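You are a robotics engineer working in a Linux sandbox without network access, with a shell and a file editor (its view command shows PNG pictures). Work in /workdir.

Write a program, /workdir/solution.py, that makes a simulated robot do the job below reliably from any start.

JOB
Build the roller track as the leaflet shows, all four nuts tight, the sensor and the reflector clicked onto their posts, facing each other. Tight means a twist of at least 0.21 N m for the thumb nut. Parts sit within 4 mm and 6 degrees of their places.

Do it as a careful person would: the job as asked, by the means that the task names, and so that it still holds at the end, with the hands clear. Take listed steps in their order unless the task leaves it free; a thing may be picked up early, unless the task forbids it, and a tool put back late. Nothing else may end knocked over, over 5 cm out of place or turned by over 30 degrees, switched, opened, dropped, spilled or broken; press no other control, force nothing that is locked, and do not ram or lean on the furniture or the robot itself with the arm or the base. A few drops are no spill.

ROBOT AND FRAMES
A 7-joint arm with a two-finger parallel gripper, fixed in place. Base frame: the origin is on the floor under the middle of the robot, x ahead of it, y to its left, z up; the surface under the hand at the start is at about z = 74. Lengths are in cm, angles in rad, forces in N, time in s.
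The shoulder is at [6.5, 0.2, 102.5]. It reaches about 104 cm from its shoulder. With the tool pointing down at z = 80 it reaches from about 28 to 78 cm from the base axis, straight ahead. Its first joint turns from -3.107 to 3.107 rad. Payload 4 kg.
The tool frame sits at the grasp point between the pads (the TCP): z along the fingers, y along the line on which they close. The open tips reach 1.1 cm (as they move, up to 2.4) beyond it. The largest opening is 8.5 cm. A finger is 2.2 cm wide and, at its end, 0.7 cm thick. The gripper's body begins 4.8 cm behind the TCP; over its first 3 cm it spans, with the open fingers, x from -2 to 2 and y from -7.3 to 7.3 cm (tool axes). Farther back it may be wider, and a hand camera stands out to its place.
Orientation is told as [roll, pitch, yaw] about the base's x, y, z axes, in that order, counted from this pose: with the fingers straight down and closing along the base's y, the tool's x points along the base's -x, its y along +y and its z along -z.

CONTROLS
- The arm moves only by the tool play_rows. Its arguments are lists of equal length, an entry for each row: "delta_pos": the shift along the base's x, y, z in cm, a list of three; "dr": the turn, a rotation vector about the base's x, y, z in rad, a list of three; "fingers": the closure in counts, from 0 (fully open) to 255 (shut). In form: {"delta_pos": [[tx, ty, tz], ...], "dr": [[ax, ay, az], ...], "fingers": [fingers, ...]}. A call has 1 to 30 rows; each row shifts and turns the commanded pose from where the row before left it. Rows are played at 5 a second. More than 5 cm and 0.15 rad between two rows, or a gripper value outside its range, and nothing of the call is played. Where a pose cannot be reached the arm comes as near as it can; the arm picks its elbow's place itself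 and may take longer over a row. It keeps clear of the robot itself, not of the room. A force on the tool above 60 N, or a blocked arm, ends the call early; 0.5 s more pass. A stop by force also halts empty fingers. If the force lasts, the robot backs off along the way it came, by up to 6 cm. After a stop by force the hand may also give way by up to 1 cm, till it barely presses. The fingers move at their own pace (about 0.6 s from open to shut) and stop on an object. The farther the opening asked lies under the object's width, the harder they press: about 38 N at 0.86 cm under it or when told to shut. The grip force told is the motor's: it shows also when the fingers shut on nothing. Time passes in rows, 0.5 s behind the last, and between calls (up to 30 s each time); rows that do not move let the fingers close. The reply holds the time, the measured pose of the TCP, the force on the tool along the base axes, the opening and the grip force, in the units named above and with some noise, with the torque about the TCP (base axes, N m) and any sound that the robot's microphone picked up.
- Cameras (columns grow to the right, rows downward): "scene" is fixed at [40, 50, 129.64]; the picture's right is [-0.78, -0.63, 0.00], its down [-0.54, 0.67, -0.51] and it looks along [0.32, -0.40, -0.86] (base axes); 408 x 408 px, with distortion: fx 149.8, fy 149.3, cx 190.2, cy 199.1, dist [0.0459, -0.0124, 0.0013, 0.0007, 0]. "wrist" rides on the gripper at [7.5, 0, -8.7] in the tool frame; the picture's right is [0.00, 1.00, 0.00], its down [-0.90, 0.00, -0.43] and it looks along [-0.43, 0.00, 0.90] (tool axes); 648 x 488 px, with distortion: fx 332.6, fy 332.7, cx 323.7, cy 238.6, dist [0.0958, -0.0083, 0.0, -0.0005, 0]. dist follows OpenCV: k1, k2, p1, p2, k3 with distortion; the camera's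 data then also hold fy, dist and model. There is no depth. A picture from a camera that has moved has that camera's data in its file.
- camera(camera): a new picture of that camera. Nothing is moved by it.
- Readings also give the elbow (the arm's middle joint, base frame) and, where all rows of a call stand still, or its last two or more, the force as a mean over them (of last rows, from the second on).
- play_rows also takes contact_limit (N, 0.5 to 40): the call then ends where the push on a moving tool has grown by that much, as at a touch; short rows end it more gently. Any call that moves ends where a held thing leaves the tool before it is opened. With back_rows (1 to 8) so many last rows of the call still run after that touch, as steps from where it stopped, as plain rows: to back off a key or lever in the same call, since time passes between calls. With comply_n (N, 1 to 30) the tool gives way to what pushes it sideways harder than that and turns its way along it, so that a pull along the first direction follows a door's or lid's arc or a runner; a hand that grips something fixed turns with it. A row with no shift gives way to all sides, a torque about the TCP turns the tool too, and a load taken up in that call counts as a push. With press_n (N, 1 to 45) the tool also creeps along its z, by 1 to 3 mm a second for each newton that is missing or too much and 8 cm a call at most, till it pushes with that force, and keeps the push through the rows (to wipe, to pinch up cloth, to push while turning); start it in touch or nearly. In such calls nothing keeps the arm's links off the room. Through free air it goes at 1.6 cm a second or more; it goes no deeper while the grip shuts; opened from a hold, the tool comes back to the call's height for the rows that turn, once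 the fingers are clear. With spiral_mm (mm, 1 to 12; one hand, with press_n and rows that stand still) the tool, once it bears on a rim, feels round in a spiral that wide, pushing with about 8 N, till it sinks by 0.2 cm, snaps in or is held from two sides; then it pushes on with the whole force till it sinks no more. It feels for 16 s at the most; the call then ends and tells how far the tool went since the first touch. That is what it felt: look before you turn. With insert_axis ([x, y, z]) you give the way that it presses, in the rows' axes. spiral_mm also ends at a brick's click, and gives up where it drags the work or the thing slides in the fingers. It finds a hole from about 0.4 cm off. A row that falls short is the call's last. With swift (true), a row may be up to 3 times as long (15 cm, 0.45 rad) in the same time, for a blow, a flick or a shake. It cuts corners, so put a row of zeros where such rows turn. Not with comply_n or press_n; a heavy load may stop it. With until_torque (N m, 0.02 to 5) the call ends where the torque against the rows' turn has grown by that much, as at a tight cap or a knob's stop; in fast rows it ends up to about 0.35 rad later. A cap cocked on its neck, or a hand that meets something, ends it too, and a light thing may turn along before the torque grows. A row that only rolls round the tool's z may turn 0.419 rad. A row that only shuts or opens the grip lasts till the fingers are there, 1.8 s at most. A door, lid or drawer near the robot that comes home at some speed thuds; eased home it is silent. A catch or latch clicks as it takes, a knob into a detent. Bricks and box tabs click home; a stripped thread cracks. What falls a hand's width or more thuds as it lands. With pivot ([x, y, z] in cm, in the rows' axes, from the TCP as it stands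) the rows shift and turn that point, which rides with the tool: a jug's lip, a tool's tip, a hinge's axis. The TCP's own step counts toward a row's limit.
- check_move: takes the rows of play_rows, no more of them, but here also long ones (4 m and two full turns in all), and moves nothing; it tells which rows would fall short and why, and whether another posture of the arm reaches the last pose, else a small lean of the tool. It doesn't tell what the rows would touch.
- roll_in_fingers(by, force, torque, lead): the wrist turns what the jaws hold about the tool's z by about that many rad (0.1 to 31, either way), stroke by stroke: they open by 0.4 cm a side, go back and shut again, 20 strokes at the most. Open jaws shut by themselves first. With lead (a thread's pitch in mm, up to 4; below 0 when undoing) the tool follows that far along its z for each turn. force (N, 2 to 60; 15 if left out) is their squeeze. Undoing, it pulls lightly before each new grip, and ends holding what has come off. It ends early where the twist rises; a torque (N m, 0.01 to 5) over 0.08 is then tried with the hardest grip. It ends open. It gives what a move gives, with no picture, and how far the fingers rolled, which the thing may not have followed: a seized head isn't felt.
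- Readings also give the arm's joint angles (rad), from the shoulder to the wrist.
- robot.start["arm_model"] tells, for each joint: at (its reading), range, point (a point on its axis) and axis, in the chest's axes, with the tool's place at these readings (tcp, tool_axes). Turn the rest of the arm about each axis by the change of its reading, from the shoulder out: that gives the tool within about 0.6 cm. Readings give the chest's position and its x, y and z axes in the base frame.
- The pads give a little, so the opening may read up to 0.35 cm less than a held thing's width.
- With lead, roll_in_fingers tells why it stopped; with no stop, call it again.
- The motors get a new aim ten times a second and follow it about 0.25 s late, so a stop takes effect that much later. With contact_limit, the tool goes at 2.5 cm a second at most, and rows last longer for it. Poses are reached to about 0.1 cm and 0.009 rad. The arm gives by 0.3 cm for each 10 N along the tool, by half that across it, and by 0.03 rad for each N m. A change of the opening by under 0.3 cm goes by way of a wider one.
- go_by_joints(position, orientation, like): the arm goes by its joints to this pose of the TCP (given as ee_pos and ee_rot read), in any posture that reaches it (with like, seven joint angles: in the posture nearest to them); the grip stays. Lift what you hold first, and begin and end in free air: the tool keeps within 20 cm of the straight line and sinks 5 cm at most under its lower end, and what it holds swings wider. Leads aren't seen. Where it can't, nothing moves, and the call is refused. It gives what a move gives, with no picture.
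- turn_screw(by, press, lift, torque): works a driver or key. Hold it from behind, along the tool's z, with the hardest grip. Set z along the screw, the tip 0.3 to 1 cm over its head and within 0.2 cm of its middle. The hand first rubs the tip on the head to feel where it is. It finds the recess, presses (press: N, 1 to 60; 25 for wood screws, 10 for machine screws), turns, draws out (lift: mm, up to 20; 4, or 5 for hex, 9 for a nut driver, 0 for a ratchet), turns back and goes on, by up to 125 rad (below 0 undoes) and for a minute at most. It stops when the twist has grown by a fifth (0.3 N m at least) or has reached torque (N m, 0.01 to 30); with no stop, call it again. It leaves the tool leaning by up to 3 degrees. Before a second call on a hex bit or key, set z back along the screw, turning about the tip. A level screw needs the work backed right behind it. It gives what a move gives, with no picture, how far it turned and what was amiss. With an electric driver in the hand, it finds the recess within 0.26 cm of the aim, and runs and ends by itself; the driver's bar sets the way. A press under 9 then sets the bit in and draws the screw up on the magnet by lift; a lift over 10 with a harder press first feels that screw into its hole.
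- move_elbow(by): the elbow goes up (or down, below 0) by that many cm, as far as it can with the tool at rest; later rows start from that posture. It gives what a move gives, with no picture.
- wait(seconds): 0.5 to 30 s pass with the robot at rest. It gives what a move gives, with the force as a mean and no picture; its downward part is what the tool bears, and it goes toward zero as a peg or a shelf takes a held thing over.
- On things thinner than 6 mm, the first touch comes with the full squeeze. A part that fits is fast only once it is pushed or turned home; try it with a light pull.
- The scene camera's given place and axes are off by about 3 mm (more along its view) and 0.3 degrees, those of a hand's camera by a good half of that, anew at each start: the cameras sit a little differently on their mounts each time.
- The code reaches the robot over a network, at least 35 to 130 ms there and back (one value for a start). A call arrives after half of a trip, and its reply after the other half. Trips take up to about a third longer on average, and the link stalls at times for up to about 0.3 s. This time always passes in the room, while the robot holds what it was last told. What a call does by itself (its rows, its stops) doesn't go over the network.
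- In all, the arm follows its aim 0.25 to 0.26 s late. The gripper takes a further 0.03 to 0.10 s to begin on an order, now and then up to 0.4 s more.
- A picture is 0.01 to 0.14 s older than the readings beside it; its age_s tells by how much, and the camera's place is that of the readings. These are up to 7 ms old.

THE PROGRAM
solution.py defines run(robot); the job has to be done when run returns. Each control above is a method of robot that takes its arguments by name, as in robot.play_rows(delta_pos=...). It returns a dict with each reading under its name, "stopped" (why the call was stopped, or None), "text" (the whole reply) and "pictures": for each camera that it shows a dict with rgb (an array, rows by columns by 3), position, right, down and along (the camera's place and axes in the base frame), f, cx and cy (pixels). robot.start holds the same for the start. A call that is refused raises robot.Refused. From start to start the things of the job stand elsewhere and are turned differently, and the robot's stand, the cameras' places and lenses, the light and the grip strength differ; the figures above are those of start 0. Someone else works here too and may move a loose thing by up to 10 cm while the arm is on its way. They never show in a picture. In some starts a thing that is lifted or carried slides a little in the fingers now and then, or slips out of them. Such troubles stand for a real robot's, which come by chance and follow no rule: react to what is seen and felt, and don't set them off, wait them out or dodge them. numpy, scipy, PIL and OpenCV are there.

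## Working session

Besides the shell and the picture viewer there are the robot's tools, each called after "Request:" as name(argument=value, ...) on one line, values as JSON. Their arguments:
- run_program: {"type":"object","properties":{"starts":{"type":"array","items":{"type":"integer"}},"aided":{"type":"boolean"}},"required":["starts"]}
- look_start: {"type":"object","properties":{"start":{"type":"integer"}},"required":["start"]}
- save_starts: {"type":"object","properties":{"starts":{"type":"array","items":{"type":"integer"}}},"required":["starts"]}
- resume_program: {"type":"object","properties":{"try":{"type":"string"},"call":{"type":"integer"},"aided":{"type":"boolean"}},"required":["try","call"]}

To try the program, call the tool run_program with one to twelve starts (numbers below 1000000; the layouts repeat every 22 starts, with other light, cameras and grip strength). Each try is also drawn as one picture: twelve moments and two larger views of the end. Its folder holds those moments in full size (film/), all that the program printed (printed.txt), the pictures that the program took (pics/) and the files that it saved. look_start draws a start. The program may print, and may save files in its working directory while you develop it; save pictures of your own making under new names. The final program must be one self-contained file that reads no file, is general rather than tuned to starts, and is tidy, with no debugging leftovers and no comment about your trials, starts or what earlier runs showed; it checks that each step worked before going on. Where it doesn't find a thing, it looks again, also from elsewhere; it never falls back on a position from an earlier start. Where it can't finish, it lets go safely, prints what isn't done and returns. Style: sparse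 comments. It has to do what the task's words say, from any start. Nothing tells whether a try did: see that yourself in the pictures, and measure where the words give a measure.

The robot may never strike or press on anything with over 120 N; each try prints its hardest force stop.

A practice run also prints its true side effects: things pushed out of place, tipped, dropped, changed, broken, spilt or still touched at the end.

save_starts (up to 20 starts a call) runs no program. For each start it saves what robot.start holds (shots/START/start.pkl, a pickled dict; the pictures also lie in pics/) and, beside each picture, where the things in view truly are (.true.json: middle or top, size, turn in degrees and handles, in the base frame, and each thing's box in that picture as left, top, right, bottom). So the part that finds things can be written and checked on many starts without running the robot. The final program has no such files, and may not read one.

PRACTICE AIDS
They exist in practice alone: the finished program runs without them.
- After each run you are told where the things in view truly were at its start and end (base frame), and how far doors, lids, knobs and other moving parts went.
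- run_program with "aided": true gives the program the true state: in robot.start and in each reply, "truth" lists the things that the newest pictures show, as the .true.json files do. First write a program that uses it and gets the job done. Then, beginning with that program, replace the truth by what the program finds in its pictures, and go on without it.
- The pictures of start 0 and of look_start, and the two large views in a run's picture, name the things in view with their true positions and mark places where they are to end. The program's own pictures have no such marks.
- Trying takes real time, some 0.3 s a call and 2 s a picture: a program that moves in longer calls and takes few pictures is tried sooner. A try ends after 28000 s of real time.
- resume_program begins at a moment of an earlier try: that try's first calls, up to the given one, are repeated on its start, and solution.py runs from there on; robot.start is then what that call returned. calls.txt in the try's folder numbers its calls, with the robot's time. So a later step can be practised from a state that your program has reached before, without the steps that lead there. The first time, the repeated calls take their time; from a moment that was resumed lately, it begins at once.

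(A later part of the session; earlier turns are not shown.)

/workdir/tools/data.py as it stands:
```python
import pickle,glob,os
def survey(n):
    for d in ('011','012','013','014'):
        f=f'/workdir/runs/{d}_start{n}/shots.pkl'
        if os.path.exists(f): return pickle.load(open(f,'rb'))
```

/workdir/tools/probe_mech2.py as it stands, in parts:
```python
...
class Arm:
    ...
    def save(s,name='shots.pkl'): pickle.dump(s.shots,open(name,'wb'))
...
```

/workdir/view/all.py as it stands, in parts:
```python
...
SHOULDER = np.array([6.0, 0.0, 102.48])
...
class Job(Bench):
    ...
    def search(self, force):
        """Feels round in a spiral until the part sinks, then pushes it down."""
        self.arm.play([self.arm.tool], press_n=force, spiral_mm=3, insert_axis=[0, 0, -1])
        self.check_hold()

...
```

```bash
cd /workdir; awk '/======== end stop/{f=1} f' runs/020_start79/log.txt | cut -c1-250 | grep -v "^ *[0-9.]* *pic [0-9]*$" | head -60
```

```text
  397.1 > mount ======== end stop
  401.9    .173 play_rows [3.83, 39.23, 0.6, 16]  [73.0, 26.66, 95.55] F [-0.1, -0.9, 0.5] Mz 0.02 w 8.48 j3/7 0.019 -0.354  
  401.9 > inspect guide rail q0.94 [73.73, 26.83, 75.1] yaw 2 err [0.03, 0.03, 0.0] yaw -178.0 tilt 0
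  405.1    .175 play_rows [2.91, 0.25, -15.95, 9]  [75.99, 27.06, 79.66] F [-0.2, 0.2, -0.3] Mz -0.01 w 3.86 j3/7 0.026 -0.368  
  405.1   fit pick guide rail pic [47] q 0.90 [73.71, 26.81, 75.1] moved [-0.02, -0.03, 0.0] [0.0, 0.0, -0.0] err [0.01, 0.01, 0.0] yaw -178.0 tilt 0
  406.2    .177 play_rows [-0.1, -0.18, -0.06, 1]  [75.91, 26.85, 79.58] F [0.2, -0.7, -0.8] Mz 0.0 w 3.86 j3/7 0.024 -0.367  
  408.4    .178 play_rows [-0.02, 0.03, -2.1, 8] {'contact_limit': 4.0} [75.93, 26.87, 77.35] F [-0.1, 0.3, -0.4] Mz 0.02 w 3.86 j3/7 0.017 -0.354  
  409.4    .179 play_rows [0.0, 0.0, 0.0, 1]  [75.93, 26.87, 77.37] F [0.2, 0.7, 2.2] Mz 0.0 w 2.4 j3/7 0.016 -0.354  
  410.6    .180 play_rows [0.0, 0.0, 3.0, 3]  [75.95, 26.88, 80.42] F [0.6, 0.1, -1.2] Mz 0.0 w 2.4 j3/7 0.017 -0.353  
  410.6 > pick cost 2.1 opening 3.9 hold [-2.54, 0.0, 1.91] [74.91, 77.48, -0.05, -0.14, -0.33]
  415.9    .181 play_rows [2.77, -21.68, 7.65, 23]  [78.8, 5.2, 88.03] F [0.3, 0.1, -1.8] Mz 0.01 w 2.4 j3/7 -0.222 1.504  
  415.9   fit gauge guide rail pic [48] q 0.82 [78.87, 3.06, 85.78] moved [0.03, -0.08, 0.01] [0.001, 0.003, -0.003] err [-0.03, 0.06, -0.02] yaw -92.0 tilt 4
  415.9   fit align frame pic [48] q 0.16 [69.72, 1.86, 74.0] moved [-0.02, -0.03, 0.0] [0.0, 0.0, -0.0] err [0.02, 0.06, 0.0] yaw -92.0 tilt 0
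  417.0    .183 play_rows [-0.13, -0.04, -1.17, 1]  [78.66, 5.21, 86.91] F [0.7, 0.5, -1.6] Mz 0.01 w 2.4 j3/7 -0.222 1.506  
  420.0    .184 play_rows [0.02, -0.05, -4.9, 25] {'contact_limit': 4} [78.73, 5.2, 84.78] F [5.7, -0.6, -2.1] Mz -0.07 w 2.4 j3/7 -0.222 1.506 stopped in row 12: TOUCH 
  433.2    .185 play_rows [0.0, 0.0, 0.0, 1] {'press_n': 9, 'spiral_mm': 3, 'insert_axis': [0, 0, -1]} [78.85, 6.4, 82.62] F [15.0, 15.9, 5.4] Mz -0.37 w 2.4 j3/7 -0.229 1.531  {'out of reach, approached as far as the arm can': 'row 1 (row 1: joint 4
  433.2 > lay_in True gap -0.15 
  435.1    .186 play_rows [0.0, 0.0, 0.0, 1]  [78.85, 6.39, 82.61] F [0.1, 0.0, 0.4] Mz -0.01 w 3.24 j3/7 -0.236 1.527  
  436.7    .187 play_rows [-0.81, -0.01, 4.0, 5]  [77.39, 4.72, 85.57] F [-0.4, -0.1, 0.8] Mz 0.0 w 3.24 j3/7 -0.22 1.525  
  439.1    .188 play_rows [-1.82, -1.12, 7.92, 7]  [75.62, 3.66, 93.61] F [0.8, -0.2, -0.1] Mz -0.01 w 8.51 j3/7 -0.222 1.525  
  439.1   fit check_frame frame pic [49] q 0.13 [69.71, 1.84, 74.0] moved [-0.0, -0.04, 0.0] [0.0, 0.0, 0.0] err [-0.09, -1.16, 0.0] yaw -90.0 tilt 0
  439.1   fit check_frame frame pic [49] q 0.49 [69.76, 3.01, 74.0] moved [-1.18, -0.02, 0.0] [0.0, 0.0, 0.02] err [-0.04, 0.01, 0.0] yaw -90.0 tilt 0
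  446.6    .190 play_rows [-5.72, -2.74, 3.11, 30]  [69.89, 0.93, 96.62] F [0.1, 0.0, -0.1] Mz 0.0 w 8.51 j3/7 0.265 -1.408  
  449.1    .191 play_rows [-1.45, -0.62, 0.78, 10]  [68.38, 0.3, 97.46] F [-0.7, -0.2, 0.0] Mz 0.05 w 8.51 j3/7 0.431 -2.128  
  453.8    .193 play_rows [2.8, 0.14, 0.04, 19]  [71.24, 0.45, 97.43] F [0.1, -0.2, 0.0] Mz -0.01 w 8.51 j3/7 0.147 -0.73  
  458.5    .195 play_rows [-0.14, 2.86, 0.07, 19]  [71.13, 3.23, 97.39] F [-0.2, 0.2, 0.1] Mz -0.01 w 8.51 j3/7 -0.113 0.749  
  463.1    .197 play_rows [-2.76, 0.06, 0.11, 19]  [68.28, 3.26, 97.6] F [-0.1, 0.3, -0.7] Mz 0.0 w 8.51 j3/7 -0.393 2.128  
  463.1   fit measure_frame frame pic [50, 51, 52, 53] q 0.49 [69.75, 3.03, 74.0] moved [-1.19, -0.03, 0.0] [0.0, 0.0, 0.02] err [-0.05, 0.03, 0.0] yaw -90.0 tilt 0
  463.1   fit seen_at guide rail pic [49] q 0.09 [78.73, 4.33, 80.45] moved [0.03, -0.03, -0.0] [-0.0, -0.0, -0.001] err [1.83, 0.03, -0.65] yaw -79.0 tilt 0
  470.9    .199 play_rows [0.15, -1.22, -0.07, 30]  [68.51, 2.11, 97.52] F [-0.2, -0.1, -0.1] Mz -0.03 w 8.51 j3/7 0.218 -0.75  
  474.7    .200 play_rows [0.06, -0.57, -0.03, 16]  [68.56, 1.56, 97.6] F [0.0, 0.5, 0.4] Mz -0.02 w 8.51 j3/7 0.496 -2.089  
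  479.4    .202 play_rows [2.65, 0.1, -0.1, 19]  [71.17, 1.74, 97.48] F [-0.4, 0.2, -0.7] Mz -0.01 w 8.51 j3/7 0.216 -0.714  
  484.2    .204 play_rows [-0.1, 2.79, 0.02, 20]  [71.13, 4.52, 97.42] F [0.4, 0.3, 0.0] Mz -0.01 w 8.51 j3/7 -0.052 0.768  
  488.9    .206 play_rows [-2.78, -0.06, 0.08, 19]  [68.28, 4.6, 97.58] F [-0.8, 0.3, -0.1] Mz 0.01 w 8.51 j3/7 -0.335 2.15  
  488.9   fit measure_frame frame pic [54, 55, 56, 57] q 0.52 [69.76, 3.04, 74.0] moved [-0.01, 0.01, 0.0] [0.0, 0.0, 0.0] err [-0.04, 0.04, 0.0] yaw -90.0 tilt 0
  488.9   fit seen_at guide rail pic [54, 55, 56, 57] q 0.13 [78.59, 4.33, 80.44] moved [0.04, -0.18, -0.01] [0.0, -0.003, 0.001] err [1.69, 0.03, -0.66] yaw -79.0 tilt 0
  488.9 !! mount it is not seen in its place
  491.7    .208 play_rows [0.0, 0.0, 4.0, 5]  [68.27, 4.65, 101.59] F [0.4, 0.2, 0.5] Mz -0.01 w 8.51 j3/7 -0.335 2.166  
  499.0    .209 play_rows [-12.77, 17.57, -6.13, 30]  [55.53, 22.22, 95.38] F [0.6, 0.4, -1.3] Mz 0.01 w 8.51 j3/7 0.162 -0.351  
  499.0 > inspect guide rail q0.98 [63.54, 22.01, 75.1] yaw -1 err [0.04, 0.01, 0.0] yaw -1.0 tilt 0
  507.4    .211 play_rows [-0.67, -0.39, -15.34, 30]  [54.86, 21.76, 79.92] F [0.0, -0.6, 0.6] Mz -0.02 w 3.94 j3/7 -0.567 2.213  
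  508.8    .212 play_rows [0.74, 0.33, -0.55, 4]  [55.59, 22.1, 79.36] F [0.1, 0.2, -0.1] Mz -0.02 w 3.94 j3/7 -0.59 2.311  
  508.8   fit pick guide rail pic [59] q 0.94 [63.46, 22.07, 75.1] moved [-0.08, 0.05, 0.0] [0.0, 0.0, -0.0] err [-0.04, 0.07, 0.0] yaw -1.0 tilt 0
  509.8    .214 play_rows [-0.07, 0.11, 0.13, 1]  [55.51, 22.16, 79.52] F [0.3, -0.7, 0.3] Mz 0.0 w 3.94 j3/7 -0.59 2.309  
  512.0    .215 play_rows [0.01, 0.05, -2.32, 8] {'contact_limit': 4.0} [55.52, 22.31, 77.21] F [0.6, -0.1, 0.8] Mz 0.0 w 3.94 j3/7 -0.574 2.295  
  512.8    .216 play_rows [-0.0, -0.1, -0.01, 1]  [55.54, 22.16, 77.17] F [-0.2, 0.4, 0.8] Mz -0.03 w 3.94 j3/7 -0.574 2.295  
  513.8    .217 play_rows [0.0, 0.0, 0.0, 1]  [55.56, 22.13, 77.2] F [-1.3, -0.2, 0.4] Mz -0.02 w 2.37 j3/7 -0.574 2.295  
  515.0    .218 play_rows [0.0, 0.0, 3.0, 3]  [55.46, 22.24, 80.2] F [-0.4, 0.3, -1.8] Mz 0.05 w 2.37 j3/7 -0.597 2.307  
  515.0 > pick cost 4.4 opening 3.9 hold [-7.96, -0.0, 1.86] [54.32, 77.2, 0.01, 0.03, 2.7]
  522.6    .219 play_rows [15.95, 6.5, 7.16, 30]  [71.51, 28.66, 87.27] F [0.5, 0.2, -1.2] Mz 0.02 w 2.37 j3/7 -0.028 -0.063  
  523.6    .220 play_rows [0.0, 0.0, -7.66, 2]  [71.57, 28.65, 79.6] F [-0.1, 0.3, -1.6] Mz 0.03 w 2.37 j3/7 -0.028 -0.066  
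  523.6   fit gauge guide rail pic [60] q 0.86 [64.11, 25.96, 77.53] moved [0.02, 0.09, 0.02] [-0.001, 0.001, -0.001] err [0.01, 0.06, 0.03] yaw -160.0 tilt 0
  524.7    .222 play_rows [-0.17, 0.19, -1.23, 1]  [71.32, 28.85, 78.44] F [-0.9, 0.2, -2.2] Mz -0.03 w 2.37 j3/7 -0.028 -0.07  
  527.1    .223 play_rows [0.08, -0.01, -2.07, 11] {'contact_limit': 3} [71.45, 28.89, 77.18] F [-0.3, -0.6, 0.0] Mz -0.03 w 2.37 j3/7 -0.03 -0.063 stopped in row 9: TOUCH 
  528.1    .224 play_rows [0.0, 0.0, 0.0, 1]  [71.32, 28.91, 77.21] F [0.0, -0.2, -0.7] Mz -0.01 w 3.24 j3/7 -0.03 -0.063  
  530.5    .225 play_rows [0.0, 0.0, 4.0, 5]  [71.4, 28.83, 81.22] F [1.1, -0.1, 0.5] Mz 0.0 w 3.24 j3/7 -0.028 -0.063  
  530.5 > put_down [64.0, 26.0, 75.1]
  533.4    .226 play_rows [-5.63, -2.18, 14.52, 9]  [65.79, 26.72, 95.77] F [-0.7, 0.7, -0.4] Mz 0.01 w 8.49 j3/7 -0.035 -0.08  
  533.4 > inspect guide rail q0.92 [63.99, 26.11, 75.1] yaw -159 err [-0.01, 0.01, 0.0] yaw -159.0 tilt 0
  536.8    .228 play_rows [0.48, 0.25, -16.28, 9]  [66.23, 26.94, 79.39] F [0.0, 0.5, -0.2] Mz -0.02 w 3.89 j3/7 -0.038 -0.075  
```

```bash
cd /workdir && for f in $(grep -l "slipped out" runs/020*/log.txt); do echo == $f; grep -B3 "!!.*slipped out" $f | cut -c1-200;  awk '/!!.*slipped out/{f=1;n=0} f&&/> inspect|> survey|!!/{print substr($0,1,160); if(++n>3)f=0}' $f; done
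```

```text
== runs/020_start71/log.txt
 1269.4    .334 play_rows [0.0, 0.0, 3.0, 3]  [78.19, 29.31, 79.89] F [0.1, 0.4, -0.9] Mz -0.02 w 2.77 j3/7 -0.215 0.428  
 1269.4 > pick cost 2.4 opening 4.3 hold [-0.09, -0.0, 2.21] [77.96, 77.0, 0.12, -0.28, 0.4]
 1272.3    .335 play_rows [-10.69, -3.58, -0.37, 9]  [67.5, 25.81, 79.58] F [0.1, 0.1, -0.4] Mz 0.05 w 0.0 j3/7 -0.087 0.086 stopped in row 9: the held thing left the tool; the commanded pose is now t
 1272.3 !! travel the thumb nut slipped out of the fingers
 1272.3 !! travel the thumb nut slipped out of the fingers
 1282.6 > inspect q0.00 MOVED
 1286.4 > inspect thumb nut q0.64 [66.86, 25.2, 74.87] yaw 0 err [0.06, 0.0, -0.03] yaw 62.0 tilt 0
 1537.8 > inspect reflector q0.93 [49.93, 52.8, 76.1] yaw 131 err [-0.07, -0.0, -0.0] yaw 131.0 tilt 0
== runs/020_start72/log.txt
 1249.3    .343 play_rows [0.0, 0.0, 3.0, 3]  [44.81, 36.73, 79.76] F [-1.3, 0.8, 0.8] Mz -0.01 w 2.74 j3/7 -0.115 -0.061  
 1249.3 > pick cost 0.0 opening 4.3 hold [-0.03, -0.0, 1.89] [53.36, 76.79, -0.0, -0.0, 0.03]
 1253.1    .344 play_rows [-0.17, -53.49, 7.7, 22]  [51.24, -3.92, 86.91] F [0.0, -5.0, 0.1] Mz 0.0 w 0.0 j3/7 0.136 0.01 stopped in row 16: the held thing left the tool; the commanded pose is now the
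 1253.1 !! travel the thumb nut slipped out of the fingers
 1253.1 !! travel the thumb nut slipped out of the fingers
 1265.2 > inspect q0.00 MOVED
 1265.2 !! mount no thumb nut is in sight
 1323.1 > survey 
== runs/020_start73/log.txt
  361.9    .169 play_rows [0.05, 0.04, -0.06, 1]  [33.74, 12.2, 80.04] F [-0.4, -0.8, 0.1] Mz -0.02 w 3.16 j3/7 -0.134 1.206  
  363.2    .170 play_rows [0.0, 0.0, 0.0, 1]  [33.75, 12.21, 80.05] F [0.3, 0.6, -0.8] Mz 0.07 w 1.78 j3/7 -0.134 1.206  
  364.5    .171 play_rows [0.0, 0.0, 3.0, 3]  [33.96, 12.14, 83.08] F [0.3, -0.9, -0.1] Mz 0.01 w 0.0 j3/7 -0.173 1.236  
  364.5 !! pick the end stop slipped out of the fingers
--
 1033.6    .336 play_rows [0.0, 0.0, 3.0, 3]  [44.68, 62.45, 79.63] F [0.1, 0.1, -0.8] Mz -0.02 w 2.8 j3/7 -0.176 -0.023  
 1033.6 > pick cost 0.6 opening 4.3 hold [0.08, -0.0, 1.86] [73.41, 76.78, 0.0, -0.1, 0.03]
 1038.1    .337 play_rows [0.91, -38.65, 7.78, 18]  [45.71, 23.52, 87.71] F [0.3, 0.3, 1.2] Mz -0.01 w 0.0 j3/7 -0.099 -0.195 stopped in row 18: the held thing left the tool; the commanded pose is now
 1038.1 !! travel the thumb nut slipped out of the fingers
  364.5 !! pick the end stop slipped out of the fingers
  368.0 > inspect end stop q0.95 [34.39, 12.12, 76.75] yaw 101 err [-0.01, -0.08, 0.05] yaw 11.0 tilt 0
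  405.2 > inspect guide rail q0.93 [62.01, 43.1, 75.1] yaw 2 err [0.01, -0.1, 0.0] yaw 2.0 tilt 0
  408.8 !! pick the guide rail is not where it was
 1038.1 !! travel the thumb nut slipped out of the fingers
 1050.8 > inspect q0.00 MOVED
 1054.2 > inspect thumb nut q0.81 [58.84, 57.14, 74.87] yaw 0 err [0.04, -0.06, -0.03] yaw -8.0 tilt 0
 1076.7 > inspect thumb nut q0.67 [52.14, 50.3, 74.87] yaw -4 err [0.04, -0.1, -0.03] yaw -11.0 tilt 0
== runs/020_start76/log.txt
 1571.2    .388 play_rows [0.0, 0.0, 3.0, 3]  [55.1, -4.86, 81.36] F [0.5, 0.1, -0.5] Mz -0.02 w 3.01 j3/7 0.393 -1.84  
 1571.2 > pick cost 0.3 opening 4.5 hold [0.03, -0.0, 2.32] [49.36, 78.46, 0.0, 0.0, -2.14]
 1574.0    .389 play_rows [-15.77, -53.31, 6.66, 29]  [56.51, -18.15, 89.1] F [-1.2, -2.7, 0.3] Mz -0.04 w 0.01 j3/7 0.351 -1.326 stopped in row 11: the held thing left the tool; the commanded pose is
 1574.0 !! travel the light sensor slipped out of the fingers
 1574.0 !! travel the light sensor slipped out of the fingers
 1593.6 > inspect light sensor q0.40 [55.21, -7.85, 76.1] yaw 150 err [-0.05, 0.06, -0.0] yaw 151.0 tilt 0
```

```bash
cd /workdir/tools && python runlib.py 020_start79 "[48,49,50,52]" 1 2 raw && sed -n 1,60p runlib.py; grep "\.185 \|\.184 " ../runs/020_start79/log.txt
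```

```text
from lib import *
SHN={s.name:s for s in (STEEL,BRAKE,STOP,RAIL,NUT,SENSOR,REFLECTOR,FRAME,STAND,LEAFLET,SNAG,RACK)}
def stream(f):
    out=[]
    with open(f,'rb') as h:
        while True:
            try: out.append(pickle.load(h))
            except Exception: return out
class Run:
    def __init__(s,name):
        s.dir=glob.glob(f'/workdir/runs/{name}')[0]; s.P=stream(s.dir+'/pics.pkl'); s.F=stream(s.dir+'/fits.pkl')
    def pic(s,n,lens=None):
        r=s.P[n]; d=dict(r['data']); d['rgb']=cv2.imdecode(d['rgb'],1)[...,::-1]
        if lens is None: lens=Lens(None); lens.__dict__.update(r['lens'])
        p=Picture(d,lens,r['width']); p.raw=d['rgb']; p.truth=r['truth']; p.number=n; p.known=s.things(r['known']); p.t=r['t']; return p
    def pics(s,ns):
        lens=Lens(None); lens.__dict__.update(s.P[ns[-1]]['lens']); return [s.pic(n,lens) for n in ns]
    def things(s,l): return [Thing(SHN[a],b) for a,b in l]
def label(im,t):
    im=np.ascontiguousarray(im); cv2.putText(im,str(t),(4,16),0,.5,(0,0,0),3); cv2.putText(im,str(t),(4,16),0,.5,(0,255,255),1); return im
def sheet(ims,cols,name='view/v.png'):
    h=max(i.shape[0] for i in ims); w=max(i.shape[1] for i in ims); rows=-(-len(ims)//cols); o=np.zeros((rows*h,cols*w,3),np.uint8)
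    for k,i in enumerate(ims): o[k//cols*h:k//cols*h+i.shape[0],k%cols*w:k%cols*w+i.shape[1]]=i
    cv2.imwrite('/workdir/'+name,o)
if __name__=='__main__':
    # runlib.py RUN "[pic numbers]" [scale] [cols] : pictures with the last fit made on each
    R=Run(sys.argv[1]); ims=[]; s=float(sys.argv[3]) if len(sys.argv)>3 else 1
    for n in eval(sys.argv[2]):
        p=R.pic(n); F=[f for f in R.F if n in f['pics']]
        T=[Thing(SHN[f['shape']],f['found']) for f in F] if 'raw' not in sys.argv else []
        if 'known' in sys.argv: T=[t for t in p.known if t.shape is not STAND]
        ims.append(label(draw(p,T,s),f"{n} t{p.t:.0f} "+' '.join(f['who'] for f in F)))
    sheet(ims,int(sys.argv[4]) if len(sys.argv)>4 and sys.argv[4].isdigit() else 2)
  420.0    .184 play_rows [0.02, -0.05, -4.9, 25] {'contact_limit': 4} [78.73, 5.2, 84.78] F [5.7, -0.6, -2.1] Mz -0.07 w 2.4 j3/7 -0.222 1.506 stopped in row 12: TOUCH 
  433.2    .185 play_rows [0.0, 0.0, 0.0, 1] {'press_n': 9, 'spiral_mm': 3, 'insert_axis': [0, 0, -1]} [78.85, 6.4, 82.62] F [15.0, 15.9, 5.4] Mz -0.37 w 2.4 j3/7 -0.229 1.531  {'out of reach, approached as far as the arm can': 'row 1 (row 1: joint 4 at its end (1 is at the shoulder); short by 0.0 cm and 0.0 rad)', 'the tool went since the first touch': [0.07, 1.18, -0.2]}
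```

View /workdir/view/v.png

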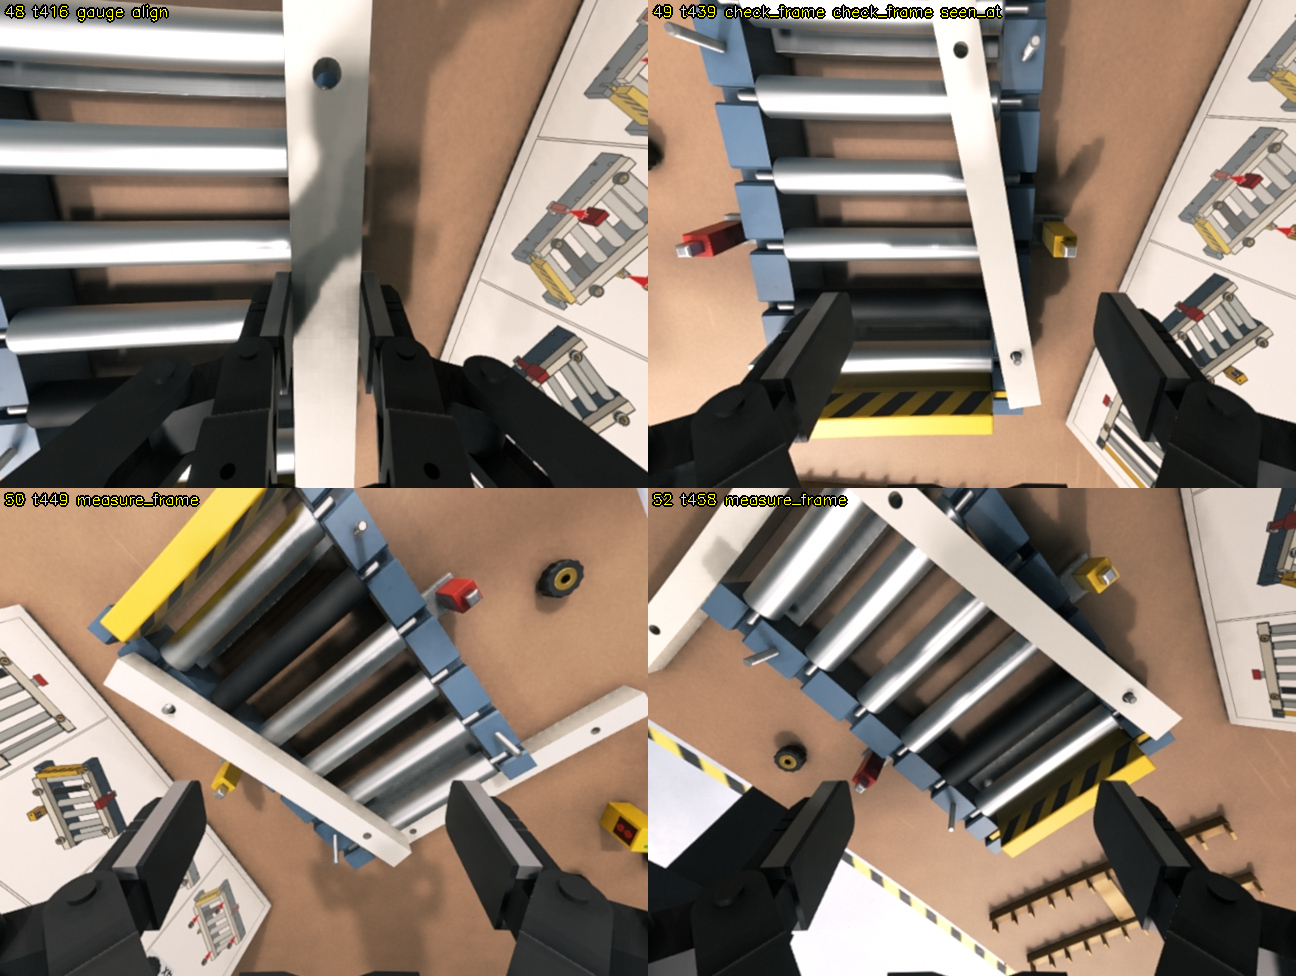

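```bash
cd /workdir && cat > tools/t_spiral.py <<'EOF'
import re,glob,sys,numpy as np
from lib import *
rows=[]
for f in sorted(glob.glob('/workdir/runs/0[12][579 0]_start*/log.txt')):
    L=open(f).read().split('\n'); prev=None; pend=[]
    for l in L:
        m=re.search(r'\] F \[',l)
        if m:
            pos=np.array(eval(re.findall(r'(\[[^\[\]]*\]) F \[',l)[0])); F=np.array(eval(re.findall(r' F (\[[^\[\]]*\])',l)[0])); t=float(l.split()[0])
            if 'spiral_mm' in l: pend.append([f.split('/')[-2],t,round(t-pt,1),(pos-prev).round(2).tolist(),F.tolist(),'OOR' if 'out of reach' in l else '',round(norm(pos[:2]-SHOULDER[:2])), l.split('j3/7')[1][14:70]])
            prev,pt=pos,t
        m=re.search(r'> (lay_in|click_on|start_nut) (\w+) gap (\S+)',l)
        if m:
            for p in pend: rows.append(p+[m.group(1),m.group(2),m.group(3)])
            pend=[]
print(len(rows))
for r in rows:
    if r[-3]=='lay_in' or norm(r[3][:2])>.4 or r[5] or norm(r[4][:2])>10: print(*r)
EOF
cd tools && python t_spiral.py
```

```text
367
015_start13 135.7 2.7 [0.17, 0.01, -0.83] [0.4, 0.4, 0.3]  66 stopped in row 1: it sank and bears again, or is held fr lay_in False 0.95
015_start13 184.4 2.3 [0.11, -0.06, -0.64] [-0.1, -1.6, -1.8]  65 stopped in row 1: it sank and bears again, or is held fr lay_in True 0.04
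015_start13 400.9 10.6 [-0.11, -0.11, -2.07] [0.8, -0.7, -0.9]  64 opped in row 1: it sank and bears again, or is held from lay_in True -0.24
015_start19 150.0 17.2 [-0.08, -0.08, -0.15] [-2.4, 4.2, 8.8]  50  {'the tool went since the first touch': [-0.21, -0.09,  lay_in True 0.15
015_start19 196.2 17.7 [-0.14, -0.12, -0.64] [-0.8, 0.6, 8.0]  49  {'the tool went since the first touch': [-0.23, -0.1, - lay_in True -0.0
015_start19 529.8 3.7 [-0.08, -0.21, -0.82] [-0.9, -0.2, -2.4]  40 topped in row 1: it sank and bears again, or is held fro lay_in False 2.64
015_start2 392.6 18.4 [0.09, -0.17, -2.0] [-3.4, 2.8, 7.4]  61  {'the tool went since the first touch': [0.09, -0.22, - lay_in True -0.09
015_start21 316.2 9.4 [0.0, -0.28, -0.81] [-0.2, 0.1, -0.3]  56  stopped in row 1: it sank and bears again, or is held f lay_in True -0.18
015_start21 364.8 19.2 [0.18, -0.09, -2.17] [-5.5, -4.1, 8.4]  55   {'the tool went since the first touch': [0.09, -0.04,  lay_in True -0.26
015_start21 398.6 6.7 [0.24, -0.28, -3.5] [-0.2, -0.6, 0.6]  69 stopped in row 1: it sank and bears again, or is held fr lay_in True 0.06
015_start3 279.9 18.2 [-0.35, -0.09, -1.69] [-0.6, 5.7, 5.8]  59  {'the tool went since the first touch': [-0.26, -0.06,  lay_in True -0.03
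015_start3 408.5 3.7 [-0.05, -0.37, -1.37] [0.9, -0.4, 0.3]  49 stopped in row 1: it sank and bears again, or is held fr lay_in False 2.33
015_start3 423.8 5.3 [-0.19, -0.03, -3.45] [-0.2, 1.0, -0.3]  49 stopped in row 1: it sank and bears again, or is held fr lay_in True 0.0
015_start4 143.6 6.3 [-0.39, -0.01, -0.91] [0.7, 0.7, -2.3]  63 topped in row 1: it sank and bears again, or is held fro lay_in True 0.01
015_start4 281.7 2.8 [0.1, 0.01, -0.74] [-1.1, -0.9, -0.2]  61 opped in row 1: it sank and bears again, or is held from lay_in False 0.89
015_start4 290.2 2.9 [-0.13, 0.0, -0.76] [-0.4, -0.2, 1.1]  61 topped in row 1: it sank and bears again, or is held fro lay_in False 0.84
015_start4 342.2 16.1 [-0.09, 0.06, -1.2] [-0.3, 0.0, 0.0]  60 stopped in row 1: it sank and bears again, or is held fr lay_in True -0.13
015_start6 265.1 4.6 [0.06, -0.02, -1.68] [1.7, 0.0, -0.8]  50 topped in row 1: it sank and bears again, or is held fro lay_in True 0.07
015_start8 137.0 8.4 [0.15, -0.13, -0.17] [-0.3, -0.6, -0.9]  62 topped in row 1: it sank and bears again, or is held fro lay_in True 0.23
015_start8 176.5 2.5 [-0.05, -0.11, -0.72] [0.3, -0.5, -0.8]  60 stopped in row 1: it sank and bears again, or is held fr lay_in True 0.05
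015_start8 297.8 8.8 [0.1, -0.2, -0.58] [0.4, -0.3, -1.5]  54 opped in row 1: it sank and bears again, or is held from lay_in True 0.05
015_start8 362.3 3.2 [0.07, -0.16, -2.21] [0.3, -0.4, 1.7]  50 topped in row 1: it sank and bears again, or is held fro lay_in True 0.05
015_start8 468.4 6.7 [-0.2, -0.26, -3.52] [-0.4, -0.1, 0.8]  50 stopped in row 1: it sank and bears again, or is held fr lay_in True 0.14
015_start9 297.3 3.0 [0.15, 0.0, -0.89] [-0.3, -0.6, 1.7]  44 stopped in row 1: it sank and bears again, or is held fr lay_in False 0.85
015_start9 305.7 2.5 [0.08, 0.03, -0.8] [-0.1, -0.7, 1.1]  44  stopped in row 1: it sank and bears again, or is held f lay_in False 0.84
015_start9 316.7 2.8 [0.15, -0.01, -0.8] [-0.3, 0.5, -0.6]  44  stopped in row 1: it sank and bears again, or is held f lay_in False 0.83
015_start9 358.7 3.6 [-0.2, 0.0, -0.65] [-1.8, -0.4, 2.9]  44 stopped in row 1: it sank and bears again, or is held fr lay_in False 0.44
015_start9 428.7 11.5 [-0.19, 0.04, -0.35] [1.0, 0.8, -0.1]  45 topped in row 1: it sank and bears again, or is held fro lay_in True 0.17
015_start9 462.3 4.9 [-0.33, -0.04, -0.98] [-0.3, -0.5, 3.3]  46 topped in row 1: it sank and bears again, or is held fro lay_in False 1.06
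015_start9 475.4 5.2 [-0.2, 0.11, -1.23] [-0.2, -0.2, -0.2]  46 opped in row 1: it sank and bears again, or is held from lay_in False 1.03
015_start9 487.5 5.4 [-0.25, -0.02, -0.89] [-0.1, -0.5, -1.7]  46 topped in row 1: it sank and bears again, or is held fro lay_in False 1.04
015_start9 636.5 19.8 [-0.06, 0.02, -2.77] [2.8, -0.7, 6.7]  36  {'the tool went since the first touch': [-0.1, 0.01, -0 lay_in True 0.03
017_start0 327.5 7.5 [0.13, -0.18, -0.75] [0.5, -0.9, 0.3]  45  stopped in row 1: it sank and bears again, or is held f lay_in True -0.02
017_start0 476.1 17.8 [0.09, -0.11, -1.04] [-1.6, 0.5, 4.9]  37  {'the tool went since the first touch': [0.01, -0.12, - lay_in True -0.06
017_start10 388.8 5.6 [0.04, -0.17, -3.5] [1.7, 0.4, -0.3]  63 stopped in row 1: it sank and bears again, or is held fr lay_in True 0.14
017_start11 165.5 17.2 [-0.21, 0.03, -0.26] [-4.0, 7.3, 7.7]  56  {'the tool went since the first touch': [-0.33, 0.0, -0 lay_in True 0.05
017_start12 457.0 5.7 [0.16, 0.1, -2.09] [0.4, 1.3, 0.6]  56 stopped in row 1: it sank and bears again, or is held fr lay_in True -0.13
017_start13 192.9 2.5 [-0.11, -0.11, -0.66] [-1.9, -0.9, 2.4]  65 topped in row 1: it sank and bears again, or is held fro lay_in True 0.04
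017_start13 281.8 8.0 [-0.04, -0.08, -0.36] [-0.1, 0.2, -1.2]  64 topped in row 1: it sank and bears again, or is held fro lay_in True -0.04
017_start14 433.2 17.7 [0.0, -0.12, -1.22] [-1.0, 0.5, 5.2]  48  {'the tool went since the first touch': [0.04, -0.18, - lay_in True 0.03
017_start15 199.6 17.8 [0.14, -0.26, -0.76] [-4.5, 5.9, 6.5]  51   {'the tool went since the first touch': [0.08, -0.13,  lay_in True -0.09
017_start15 390.4 17.2 [-0.21, -0.14, -0.22] [1.5, 0.7, 5.8]  52   {'the tool went since the first touch': [-0.24, -0.15, lay_in False 0.34
017_start15 407.1 16.7 [0.13, -0.01, -0.04] [-6.6, 3.4, 7.3]  52   {'the tool went since the first touch': [0.11, -0.01,  lay_in False 0.34
017_start15 426.2 10.8 [-0.1, -0.02, -0.13] [0.6, -0.6, -0.2]  51 stopped in row 1: it sank and bears again, or is held fr lay_in True 0.21
017_start16 161.1 16.1 [-0.37, -0.02, -0.41] [1.0, -0.4, -0.6]  52 stopped in row 1: it sank and bears again, or is held fr lay_in True 0.29
017_start16 407.1 17.7 [0.03, -0.17, -0.98] [3.2, 2.3, 6.6]  60  {'the tool went since the first touch': [0.02, -0.16, - lay_in True -0.03
017_start16 457.8 19.2 [-0.19, -0.02, -3.43] [1.4, 0.0, 1.0]  42 stopped in row 1: it sank and bears again, or is held fr lay_in True 0.0
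017_start17 208.0 17.3 [-0.08, -0.04, -0.41] [-1.7, -1.4, 7.4]  51  {'the tool went since the first touch': [-0.11, -0.07,  lay_in True -0.06
017_start17 468.5 7.0 [-0.35, 0.06, -3.49] [-0.1, -0.2, -0.1]  41 stopped in row 1: it sank and bears again, or is held fr lay_in True 0.09
017_start2 384.6 4.5 [0.25, -0.05, -3.5] [0.2, 0.3, -0.1]  61 stopped in row 1: it sank and bears again, or is held fr lay_in True -0.0
017_start2 919.3 17.0 [-0.09, -0.03, -0.05] [10.4, 0.6, 3.1]  45   {'the tool went since the first touch': [-0.09, -0.04, start_nut True 0.6
017_start4 453.4 5.2 [-0.06, 0.07, -3.47] [-0.7, 0.3, 2.3]  52 stopped in row 1: it sank and bears again, or is held fr lay_in True 0.01
017_start7 186.4 10.0 [-0.28, -0.29, -0.79] [-0.5, 0.9, 0.3]  53 stopped in row 1: it sank and bears again, or is held fr lay_in True -0.04
017_start7 364.7 17.1 [-0.08, 0.09, -0.37] [1.3, 6.7, 8.8]  46  {'the tool went since the first touch': [-0.14, 0.12, - lay_in True 0.19
017_start7 449.0 19.4 [-0.19, -0.18, -3.49] [3.5, -0.4, 4.4]  42 {'the tool went since the first touch': [-0.17, -0.19, - lay_in True 0.07
019_start11 429.4 5.1 [-0.02, -0.36, -0.84] [-0.2, 0.3, 0.0]  46 stopped in row 1: it sank and bears again, or is held fr lay_in True 0.08
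019_start11 437.2 7.8 [-0.21, 0.21, -2.66] [0.5, -0.2, 1.4]  46 stopped in row 1: it sank and bears again, or is held fr lay_in True 0.08
019_start13 453.0 5.7 [0.18, 0.19, -3.47] [1.1, -0.1, 0.5]  73 stopped in row 1: it sank and bears again, or is held fr lay_in True 0.11
019_start18 199.8 6.6 [-0.32, -0.19, -1.2] [1.2, 1.3, -1.2]  50 stopped in row 1: it sank and bears again, or is held fr lay_in True -0.02
019_start18 387.6 17.9 [-0.02, -0.06, -1.23] [-1.6, -1.2, 6.4]  50 {'the tool went since the first touch': [-0.08, -0.07, - lay_in True -0.05
019_start18 424.4 4.5 [0.21, -0.09, -3.46] [-0.5, 0.8, 1.3]  58 stopped in row 1: it sank and bears again, or is held fr lay_in True 0.15
019_start20 168.1 6.8 [-0.42, -0.06, -0.94] [-1.3, 0.7, 0.8]  53  stopped in row 1: it sank and bears again, or is held f lay_in True -0.05
019_start20 322.0 7.9 [-0.24, -0.18, -0.64] [0.3, 0.8, -2.8]  48 stopped in row 1: it sank and bears again, or is held fr lay_in True -0.07
019_start20 396.6 9.2 [-0.02, -0.18, -0.75] [-0.4, 0.2, 0.6]  48 stopped in row 1: it sank and bears again, or is held fr lay_in True 0.04
019_start20 462.8 5.2 [-0.06, -0.12, -3.51] [0.1, 0.6, 1.2]  58 stopped in row 1: it sank and bears again, or is held fr lay_in True 0.01
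019_start20 499.6 7.2 [-0.31, -0.28, -3.51] [0.0, 0.1, -0.1]  41 stopped in row 1: it sank and bears again, or is held fr lay_in True 0.03
019_start45 234.4 8.7 [0.05, -0.17, -0.63] [-1.2, -1.1, 0.3]  54  stopped in row 1: it sank and bears again, or is held f lay_in True -0.05
019_start45 415.8 18.4 [0.03, -0.19, -1.78] [0.9, 2.9, 7.8]  62  {'the tool went since the first touch': [0.03, -0.2, -0 lay_in True 0.05
019_start45 470.6 17.9 [-0.03, -0.15, -1.28] [0.9, 2.1, 4.4]  47 {'the tool went since the first touch': [-0.02, -0.21, - lay_in True 0.06
019_start49 166.2 9.8 [-0.38, 0.01, -0.56] [0.2, 1.5, 0.4]  64 stopped in row 1: it sank and bears again, or is held fr lay_in True 0.24
019_start49 412.0 8.6 [-0.11, -0.03, -0.56] [1.0, 0.3, -1.2]  62 topped in row 1: it sank and bears again, or is held fro lay_in True 0.14
019_start49 513.3 6.7 [-0.18, -0.22, -3.53] [-1.0, 0.4, 0.8]  53 topped in row 1: it sank and bears again, or is held fro lay_in True 0.06
019_start50 424.0 20.1 [0.27, -0.19, -3.55] [-3.6, 3.3, 6.4]  57  {'the tool went since the first touch': [0.18, -0.25, - lay_in True -0.05
019_start50 467.4 4.5 [0.05, 0.13, -0.61] [-0.4, -0.1, 0.1]  40 stopped in row 1: it sank and bears again, or is held fr lay_in True 0.33
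019_start50 475.4 8.0 [-0.3, -0.19, -2.93] [0.9, -0.6, 1.0]  40 topped in row 1: it sank and bears again, or is held fro lay_in True 0.33
019_start50 530.3 17.2 [-0.03, -0.02, -0.03] [7.6, 7.1, 4.1]  57   {'the tool went since the first touch': [-0.03, -0.02, start_nut True 0.63
019_start53 398.9 5.8 [0.22, 0.03, -3.5] [-0.1, 0.1, 1.4]  54 stopped in row 1: it sank and bears again, or is held fr lay_in True 0.12
019_start63 274.9 9.0 [0.06, -0.2, -0.65] [-1.5, -0.5, 0.9]  50 stopped in row 1: it sank and bears again, or is held fr lay_in True -0.07
019_start63 317.9 8.7 [-0.26, -0.21, -0.72] [1.1, -0.4, -0.3]  50 topped in row 1: it sank and bears again, or is held fro lay_in True -0.05
019_start63 459.6 6.3 [0.14, -0.29, -3.48] [-1.0, 0.0, 1.2]  58 stopped in row 1: it sank and bears again, or is held fr lay_in True 0.03
019_start65 368.2 17.3 [0.05, -0.28, -0.57] [3.0, 7.3, 5.9]  55  {'the tool went since the first touch': [-0.04, -0.29,  lay_in True -0.02
019_start65 1539.5 4.1 [0.58, -1.57, -0.3] [5.1, -20.0, 1.5] OOR 70  {'out of reach, approached as far as the arm can': 'row click_on False 0.92
019_start65 1568.3 7.3 [0.73, -1.5, -0.63] [4.6, -21.6, 2.2] OOR 70  {'out of reach, approached as far as the arm can': 'row click_on False 0.64
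019_start65 1596.3 8.5 [0.55, -1.1, -1.5] [-1.2, -0.8, 0.6] OOR 70 stopped in row 1: it sank and bears again, or is held fr click_on False -0.34
019_start65 1613.2 5.0 [-0.08, 0.26, -1.29] [0.3, 0.1, -0.1] OOR 70 topped in row 1: it sank and bears again, or is held fro click_on True -0.52
020_start66 167.6 9.2 [0.02, -0.17, -0.58] [-0.5, -0.5, -0.1]  49 stopped in row 1: it sank and bears again, or is held fr lay_in True 0.01
020_start66 472.9 7.6 [-0.33, -0.23, -3.51] [-0.2, 0.9, 1.2]  37 stopped in row 1: it sank and bears again, or is held fr lay_in True 0.18
020_start67 308.5 17.6 [-0.18, 0.13, -0.66] [-0.3, 0.7, 5.7]  51  {'the tool went since the first touch': [-0.17, 0.07, - lay_in True -0.09
020_start67 457.1 18.8 [-0.05, -0.13, -1.66] [-3.2, -4.5, 6.5]  47 {'the tool went since the first touch': [-0.05, -0.16, - lay_in True 0.04
020_start68 422.2 17.6 [0.12, -0.19, -0.59] [-1.5, 0.4, 5.5]  61 {'the tool went since the first touch': [0.15, -0.15, -0 lay_in True -0.01
020_start68 468.4 10.8 [-0.06, -0.22, -2.55] [-0.8, -1.3, -0.3]  43 stopped in row 1: it sank and bears again, or is held fr lay_in True 0.05
020_start69 455.4 7.6 [-0.11, 0.43, -3.5] [-0.6, -0.4, -0.1]  49 pped in row 1: it sank and bears again, or is held from  lay_in True 0.05
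020_start69 502.2 4.6 [0.22, -0.01, -3.51] [-0.4, -0.1, 0.3]  66 stopped in row 1: it sank and bears again, or is held fr lay_in True 0.12
020_start70 315.8 17.7 [-0.28, 0.16, -0.75] [2.2, 2.3, 5.7]  60 {'the tool went since the first touch': [-0.15, 0.06, -0 lay_in True -0.12
020_start70 394.4 18.4 [-0.3, 0.02, -1.0] [1.9, 0.6, 4.8]  61   {'the tool went since the first touch': [-0.28, 0.02,  lay_in True -0.17
020_start70 519.7 14.2 [0.17, 0.23, -1.38] [0.2, 0.5, -0.1]  70 stopped in row 1: it sank and bears again, or is held fr lay_in True -0.03
020_start71 437.1 19.4 [0.17, -0.29, -2.42] [-0.4, -0.2, 7.2]  71  {'the tool went since the first touch': [0.16, -0.28, - lay_in True -0.06
020_start72 424.0 18.6 [-0.01, -0.02, -2.43] [2.3, -0.3, 6.9]  57  {'the tool went since the first touch': [-0.06, -0.04,  lay_in True 0.1
020_start72 474.5 18.3 [0.04, -0.18, -1.76] [-0.4, -1.2, 10.0]  39  {'the tool went since the first touch': [-0.04, -0.2, - lay_in True 0.04
020_start73 470.6 18.5 [-0.04, -0.17, -2.0] [2.8, 4.8, 5.9]  59  {'the tool went since the first touch': [-0.02, -0.19,  lay_in True -0.07
020_start73 526.0 19.0 [-0.05, 0.08, -2.18] [-0.4, -2.0, 6.6]  42  {'the tool went since the first touch': [-0.09, 0.01, - lay_in True -0.01
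020_start74 435.9 7.0 [0.02, -0.31, -3.44] [0.5, 0.0, 1.2]  66 topped in row 1: it sank and bears again, or is held fro lay_in True -0.08
020_start74 511.4 7.2 [-0.32, -0.26, -3.53] [-0.1, 0.1, 0.9]  49 stopped in row 1: it sank and bears again, or is held fr lay_in True 0.02
020_start76 217.9 11.6 [-0.33, 0.13, -0.62] [1.2, 0.1, -2.1]  53 stopped in row 1: it sank and bears again, or is held fr lay_in True -0.05
020_start76 440.0 12.7 [0.23, -0.08, -1.12] [0.3, 1.1, 0.6]  63 topped in row 1: it sank and bears again, or is held fro lay_in True 0.04
020_start79 191.0 2.6 [-0.12, -0.07, -0.66] [0.7, -0.4, 0.1]  65 topped in row 1: it sank and bears again, or is held fro lay_in True 0.04
020_start79 308.3 8.8 [-0.11, -0.16, -0.7] [-0.8, -0.3, -1.6]  64 topped in row 1: it sank and bears again, or is held fro lay_in True -0.03
020_start79 433.2 13.2 [0.12, 1.2, -2.16] [15.0, 15.9, 5.4] OOR 73  {'out of reach, approached as far as the arm can': 'row lay_in True -0.15
020_start79 567.3 12.3 [0.45, -1.68, -0.13] [0.2, -24.4, 4.2] OOR 73  {'out of reach, approached as far as the arm can': 'row lay_in False 2.99
020_start79 571.7 4.4 [-0.03, 0.05, -0.04] [2.3, -0.4, -0.4] OOR 73 stopped in row 1: it sank and bears again, or is held fr lay_in False 2.99
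020_start79 648.0 17.6 [0.37, -0.24, -0.67] [0.0, -0.1, 7.4] OOR 73 {'out of reach, approached as far as the arm can': 'row  lay_in False 2.73
020_start79 653.5 5.5 [-0.67, 2.7, -0.05] [9.8, 26.1, 8.6] OOR 73  {'out of reach, approached as far as the arm can': 'row lay_in False 2.73
020_start79 675.5 10.9 [-0.37, -0.17, -0.46] [0.3, 0.1, 0.8]  73 stopped in row 1: it sank and bears again, or is held fr lay_in False 2.94
020_start79 692.7 17.2 [-0.04, -0.05, -0.07] [1.9, 1.2, 6.5]  73  {'the tool went since the first touch': [-0.02, -0.05,  lay_in False 2.94
020_start79 703.2 5.5 [-0.23, -0.3, -0.53] [0.1, -0.2, 0.7]  73 stopped in row 1: it sank and bears again, or is held fr lay_in False 2.87
020_start79 720.5 17.3 [-0.26, -0.09, -0.24] [0.7, 0.9, 9.3]  73 {'the tool went since the first touch': [-0.26, -0.07, - lay_in False 2.87
020_start79 731.1 5.8 [-0.31, -0.26, -0.48] [0.9, 0.2, 0.8]  73 stopped in row 1: it sank and bears again, or is held fr lay_in False 2.9
020_start79 748.3 17.2 [-0.25, -0.11, -0.18] [6.2, 2.1, 6.3]  73  {'the tool went since the first touch': [-0.27, -0.06,  lay_in False 2.9
020_start79 790.0 5.8 [-0.24, -0.32, -0.56] [-0.6, 0.2, 1.3]  73 stopped in row 1: it sank and bears again, or is held fr lay_in False 2.67
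020_start79 808.1 18.1 [0.2, 0.14, -0.34] [3.3, 5.8, 9.8] OOR 73  {'out of reach, approached as far as the arm can': 'row lay_in False 2.67
020_start79 879.8 9.9 [0.76, -0.35, -0.44] [12.9, 5.5, 13.7] OOR 74 {'out of reach, approached as far as the arm can': 'row  lay_in False 2.18
020_start79 888.7 8.9 [-0.93, 1.46, -0.24] [4.7, 28.6, 8.9] OOR 73  {'out of reach, approached as far as the arm can': 'row lay_in False 2.18
020_start79 912.7 3.1 [0.18, 0.08, -0.8] [0.1, -0.4, 1.2]  73 stopped in row 1: it sank and bears again, or is held fr lay_in False 1.22
020_start79 921.3 8.6 [0.28, 0.36, -0.41] [-2.7, 2.0, 3.3] OOR 73  {'out of reach, approached as far as the arm can': 'row lay_in False 1.22
020_start79 1077.3 11.9 [-0.03, 0.19, -0.15] [6.0, 2.5, 3.8] OOR 71 {'out of reach, approached as far as the arm can': 'row  lay_in False 2.63
020_start79 1079.7 2.4 [0.36, -2.3, -0.24] [6.6, 15.5, 6.2] OOR 72 'out of reach, approached as far as the arm can': 'row 1 lay_in False 2.63
020_start79 1151.6 2.9 [0.28, -0.11, -0.73] [1.2, -0.4, 1.2]  71 stopped in row 1: it sank and bears again, or is held fr lay_in False 2.86
020_start79 1168.8 17.2 [-0.18, -0.07, -0.01] [3.9, 0.7, 5.8]  71  {'the tool went since the first touch': [-0.22, -0.09,  lay_in False 2.86
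020_start79 1181.5 3.1 [0.23, -0.03, -0.73] [-0.3, 0.2, -0.2]  71 stopped in row 1: it sank and bears again, or is held fr lay_in False 2.79
020_start79 1198.7 17.2 [0.08, 0.02, -0.06] [-7.1, -0.7, 7.6]  71  {'the tool went since the first touch': [0.06, 0.0, -0. lay_in False 2.79
020_start79 1210.8 3.1 [0.25, -0.04, -0.75] [0.2, -0.8, 0.9]  71 stopped in row 1: it sank and bears again, or is held fr lay_in False 2.81
020_start79 1228.0 17.2 [-0.2, -0.11, -0.03] [4.1, 3.0, 5.3]  71  {'the tool went since the first touch': [-0.21, -0.13,  lay_in False 2.81
020_start79 1237.7 2.6 [0.11, -0.03, -0.64] [0.1, 0.2, 0.6]  71 stopped in row 1: it sank and bears again, or is held fr lay_in False 2.84
020_start79 1254.9 17.2 [0.02, 0.04, -0.01] [1.3, -0.8, 7.0]  71  {'the tool went since the first touch': [0.0, 0.05, 0.0 lay_in False 2.84
020_start79 1304.7 16.0 [0.69, 0.25, -0.56] [0.4, -0.3, 1.1] OOR 72 stopped in row 1: it sank and bears again, or is held fr lay_in False 1.93
020_start79 1311.6 6.9 [0.69, -1.8, -0.74] [0.7, -0.6, 0.1] OOR 72 stopped in row 1: it sank and bears again, or is held fr lay_in False 1.93
020_start87 412.1 6.3 [0.18, -0.39, -3.51] [1.2, 1.3, 0.3]  68 stopped in row 1: it sank and bears again, or is held fr lay_in True 0.15
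```

```bash
cd /workdir; python -c "
from PIL import Image
im=Image.open('runs/020_start79/film.png'); print(im.size)
w,h=im.size; im.crop((0,int(h*0.5),w,h)).save('view/v.png')"; ls runs/020_start79 runs/020_start79/film | head -40
```

```text
(1280, 1000)
runs/020_start79:
calls.txt
film
film.png
fits.pkl
log.txt
pics
pics.pkl
printed.txt
solution.py

runs/020_start79/film:
00_0s.png
01_62s.png
02_143s.png
03_179s.png
04_233s.png
05_328s.png
06_408s.png
07_567s.png
08_698s.png
09_880s.png
10_1233s.png
11_1327s.png
```

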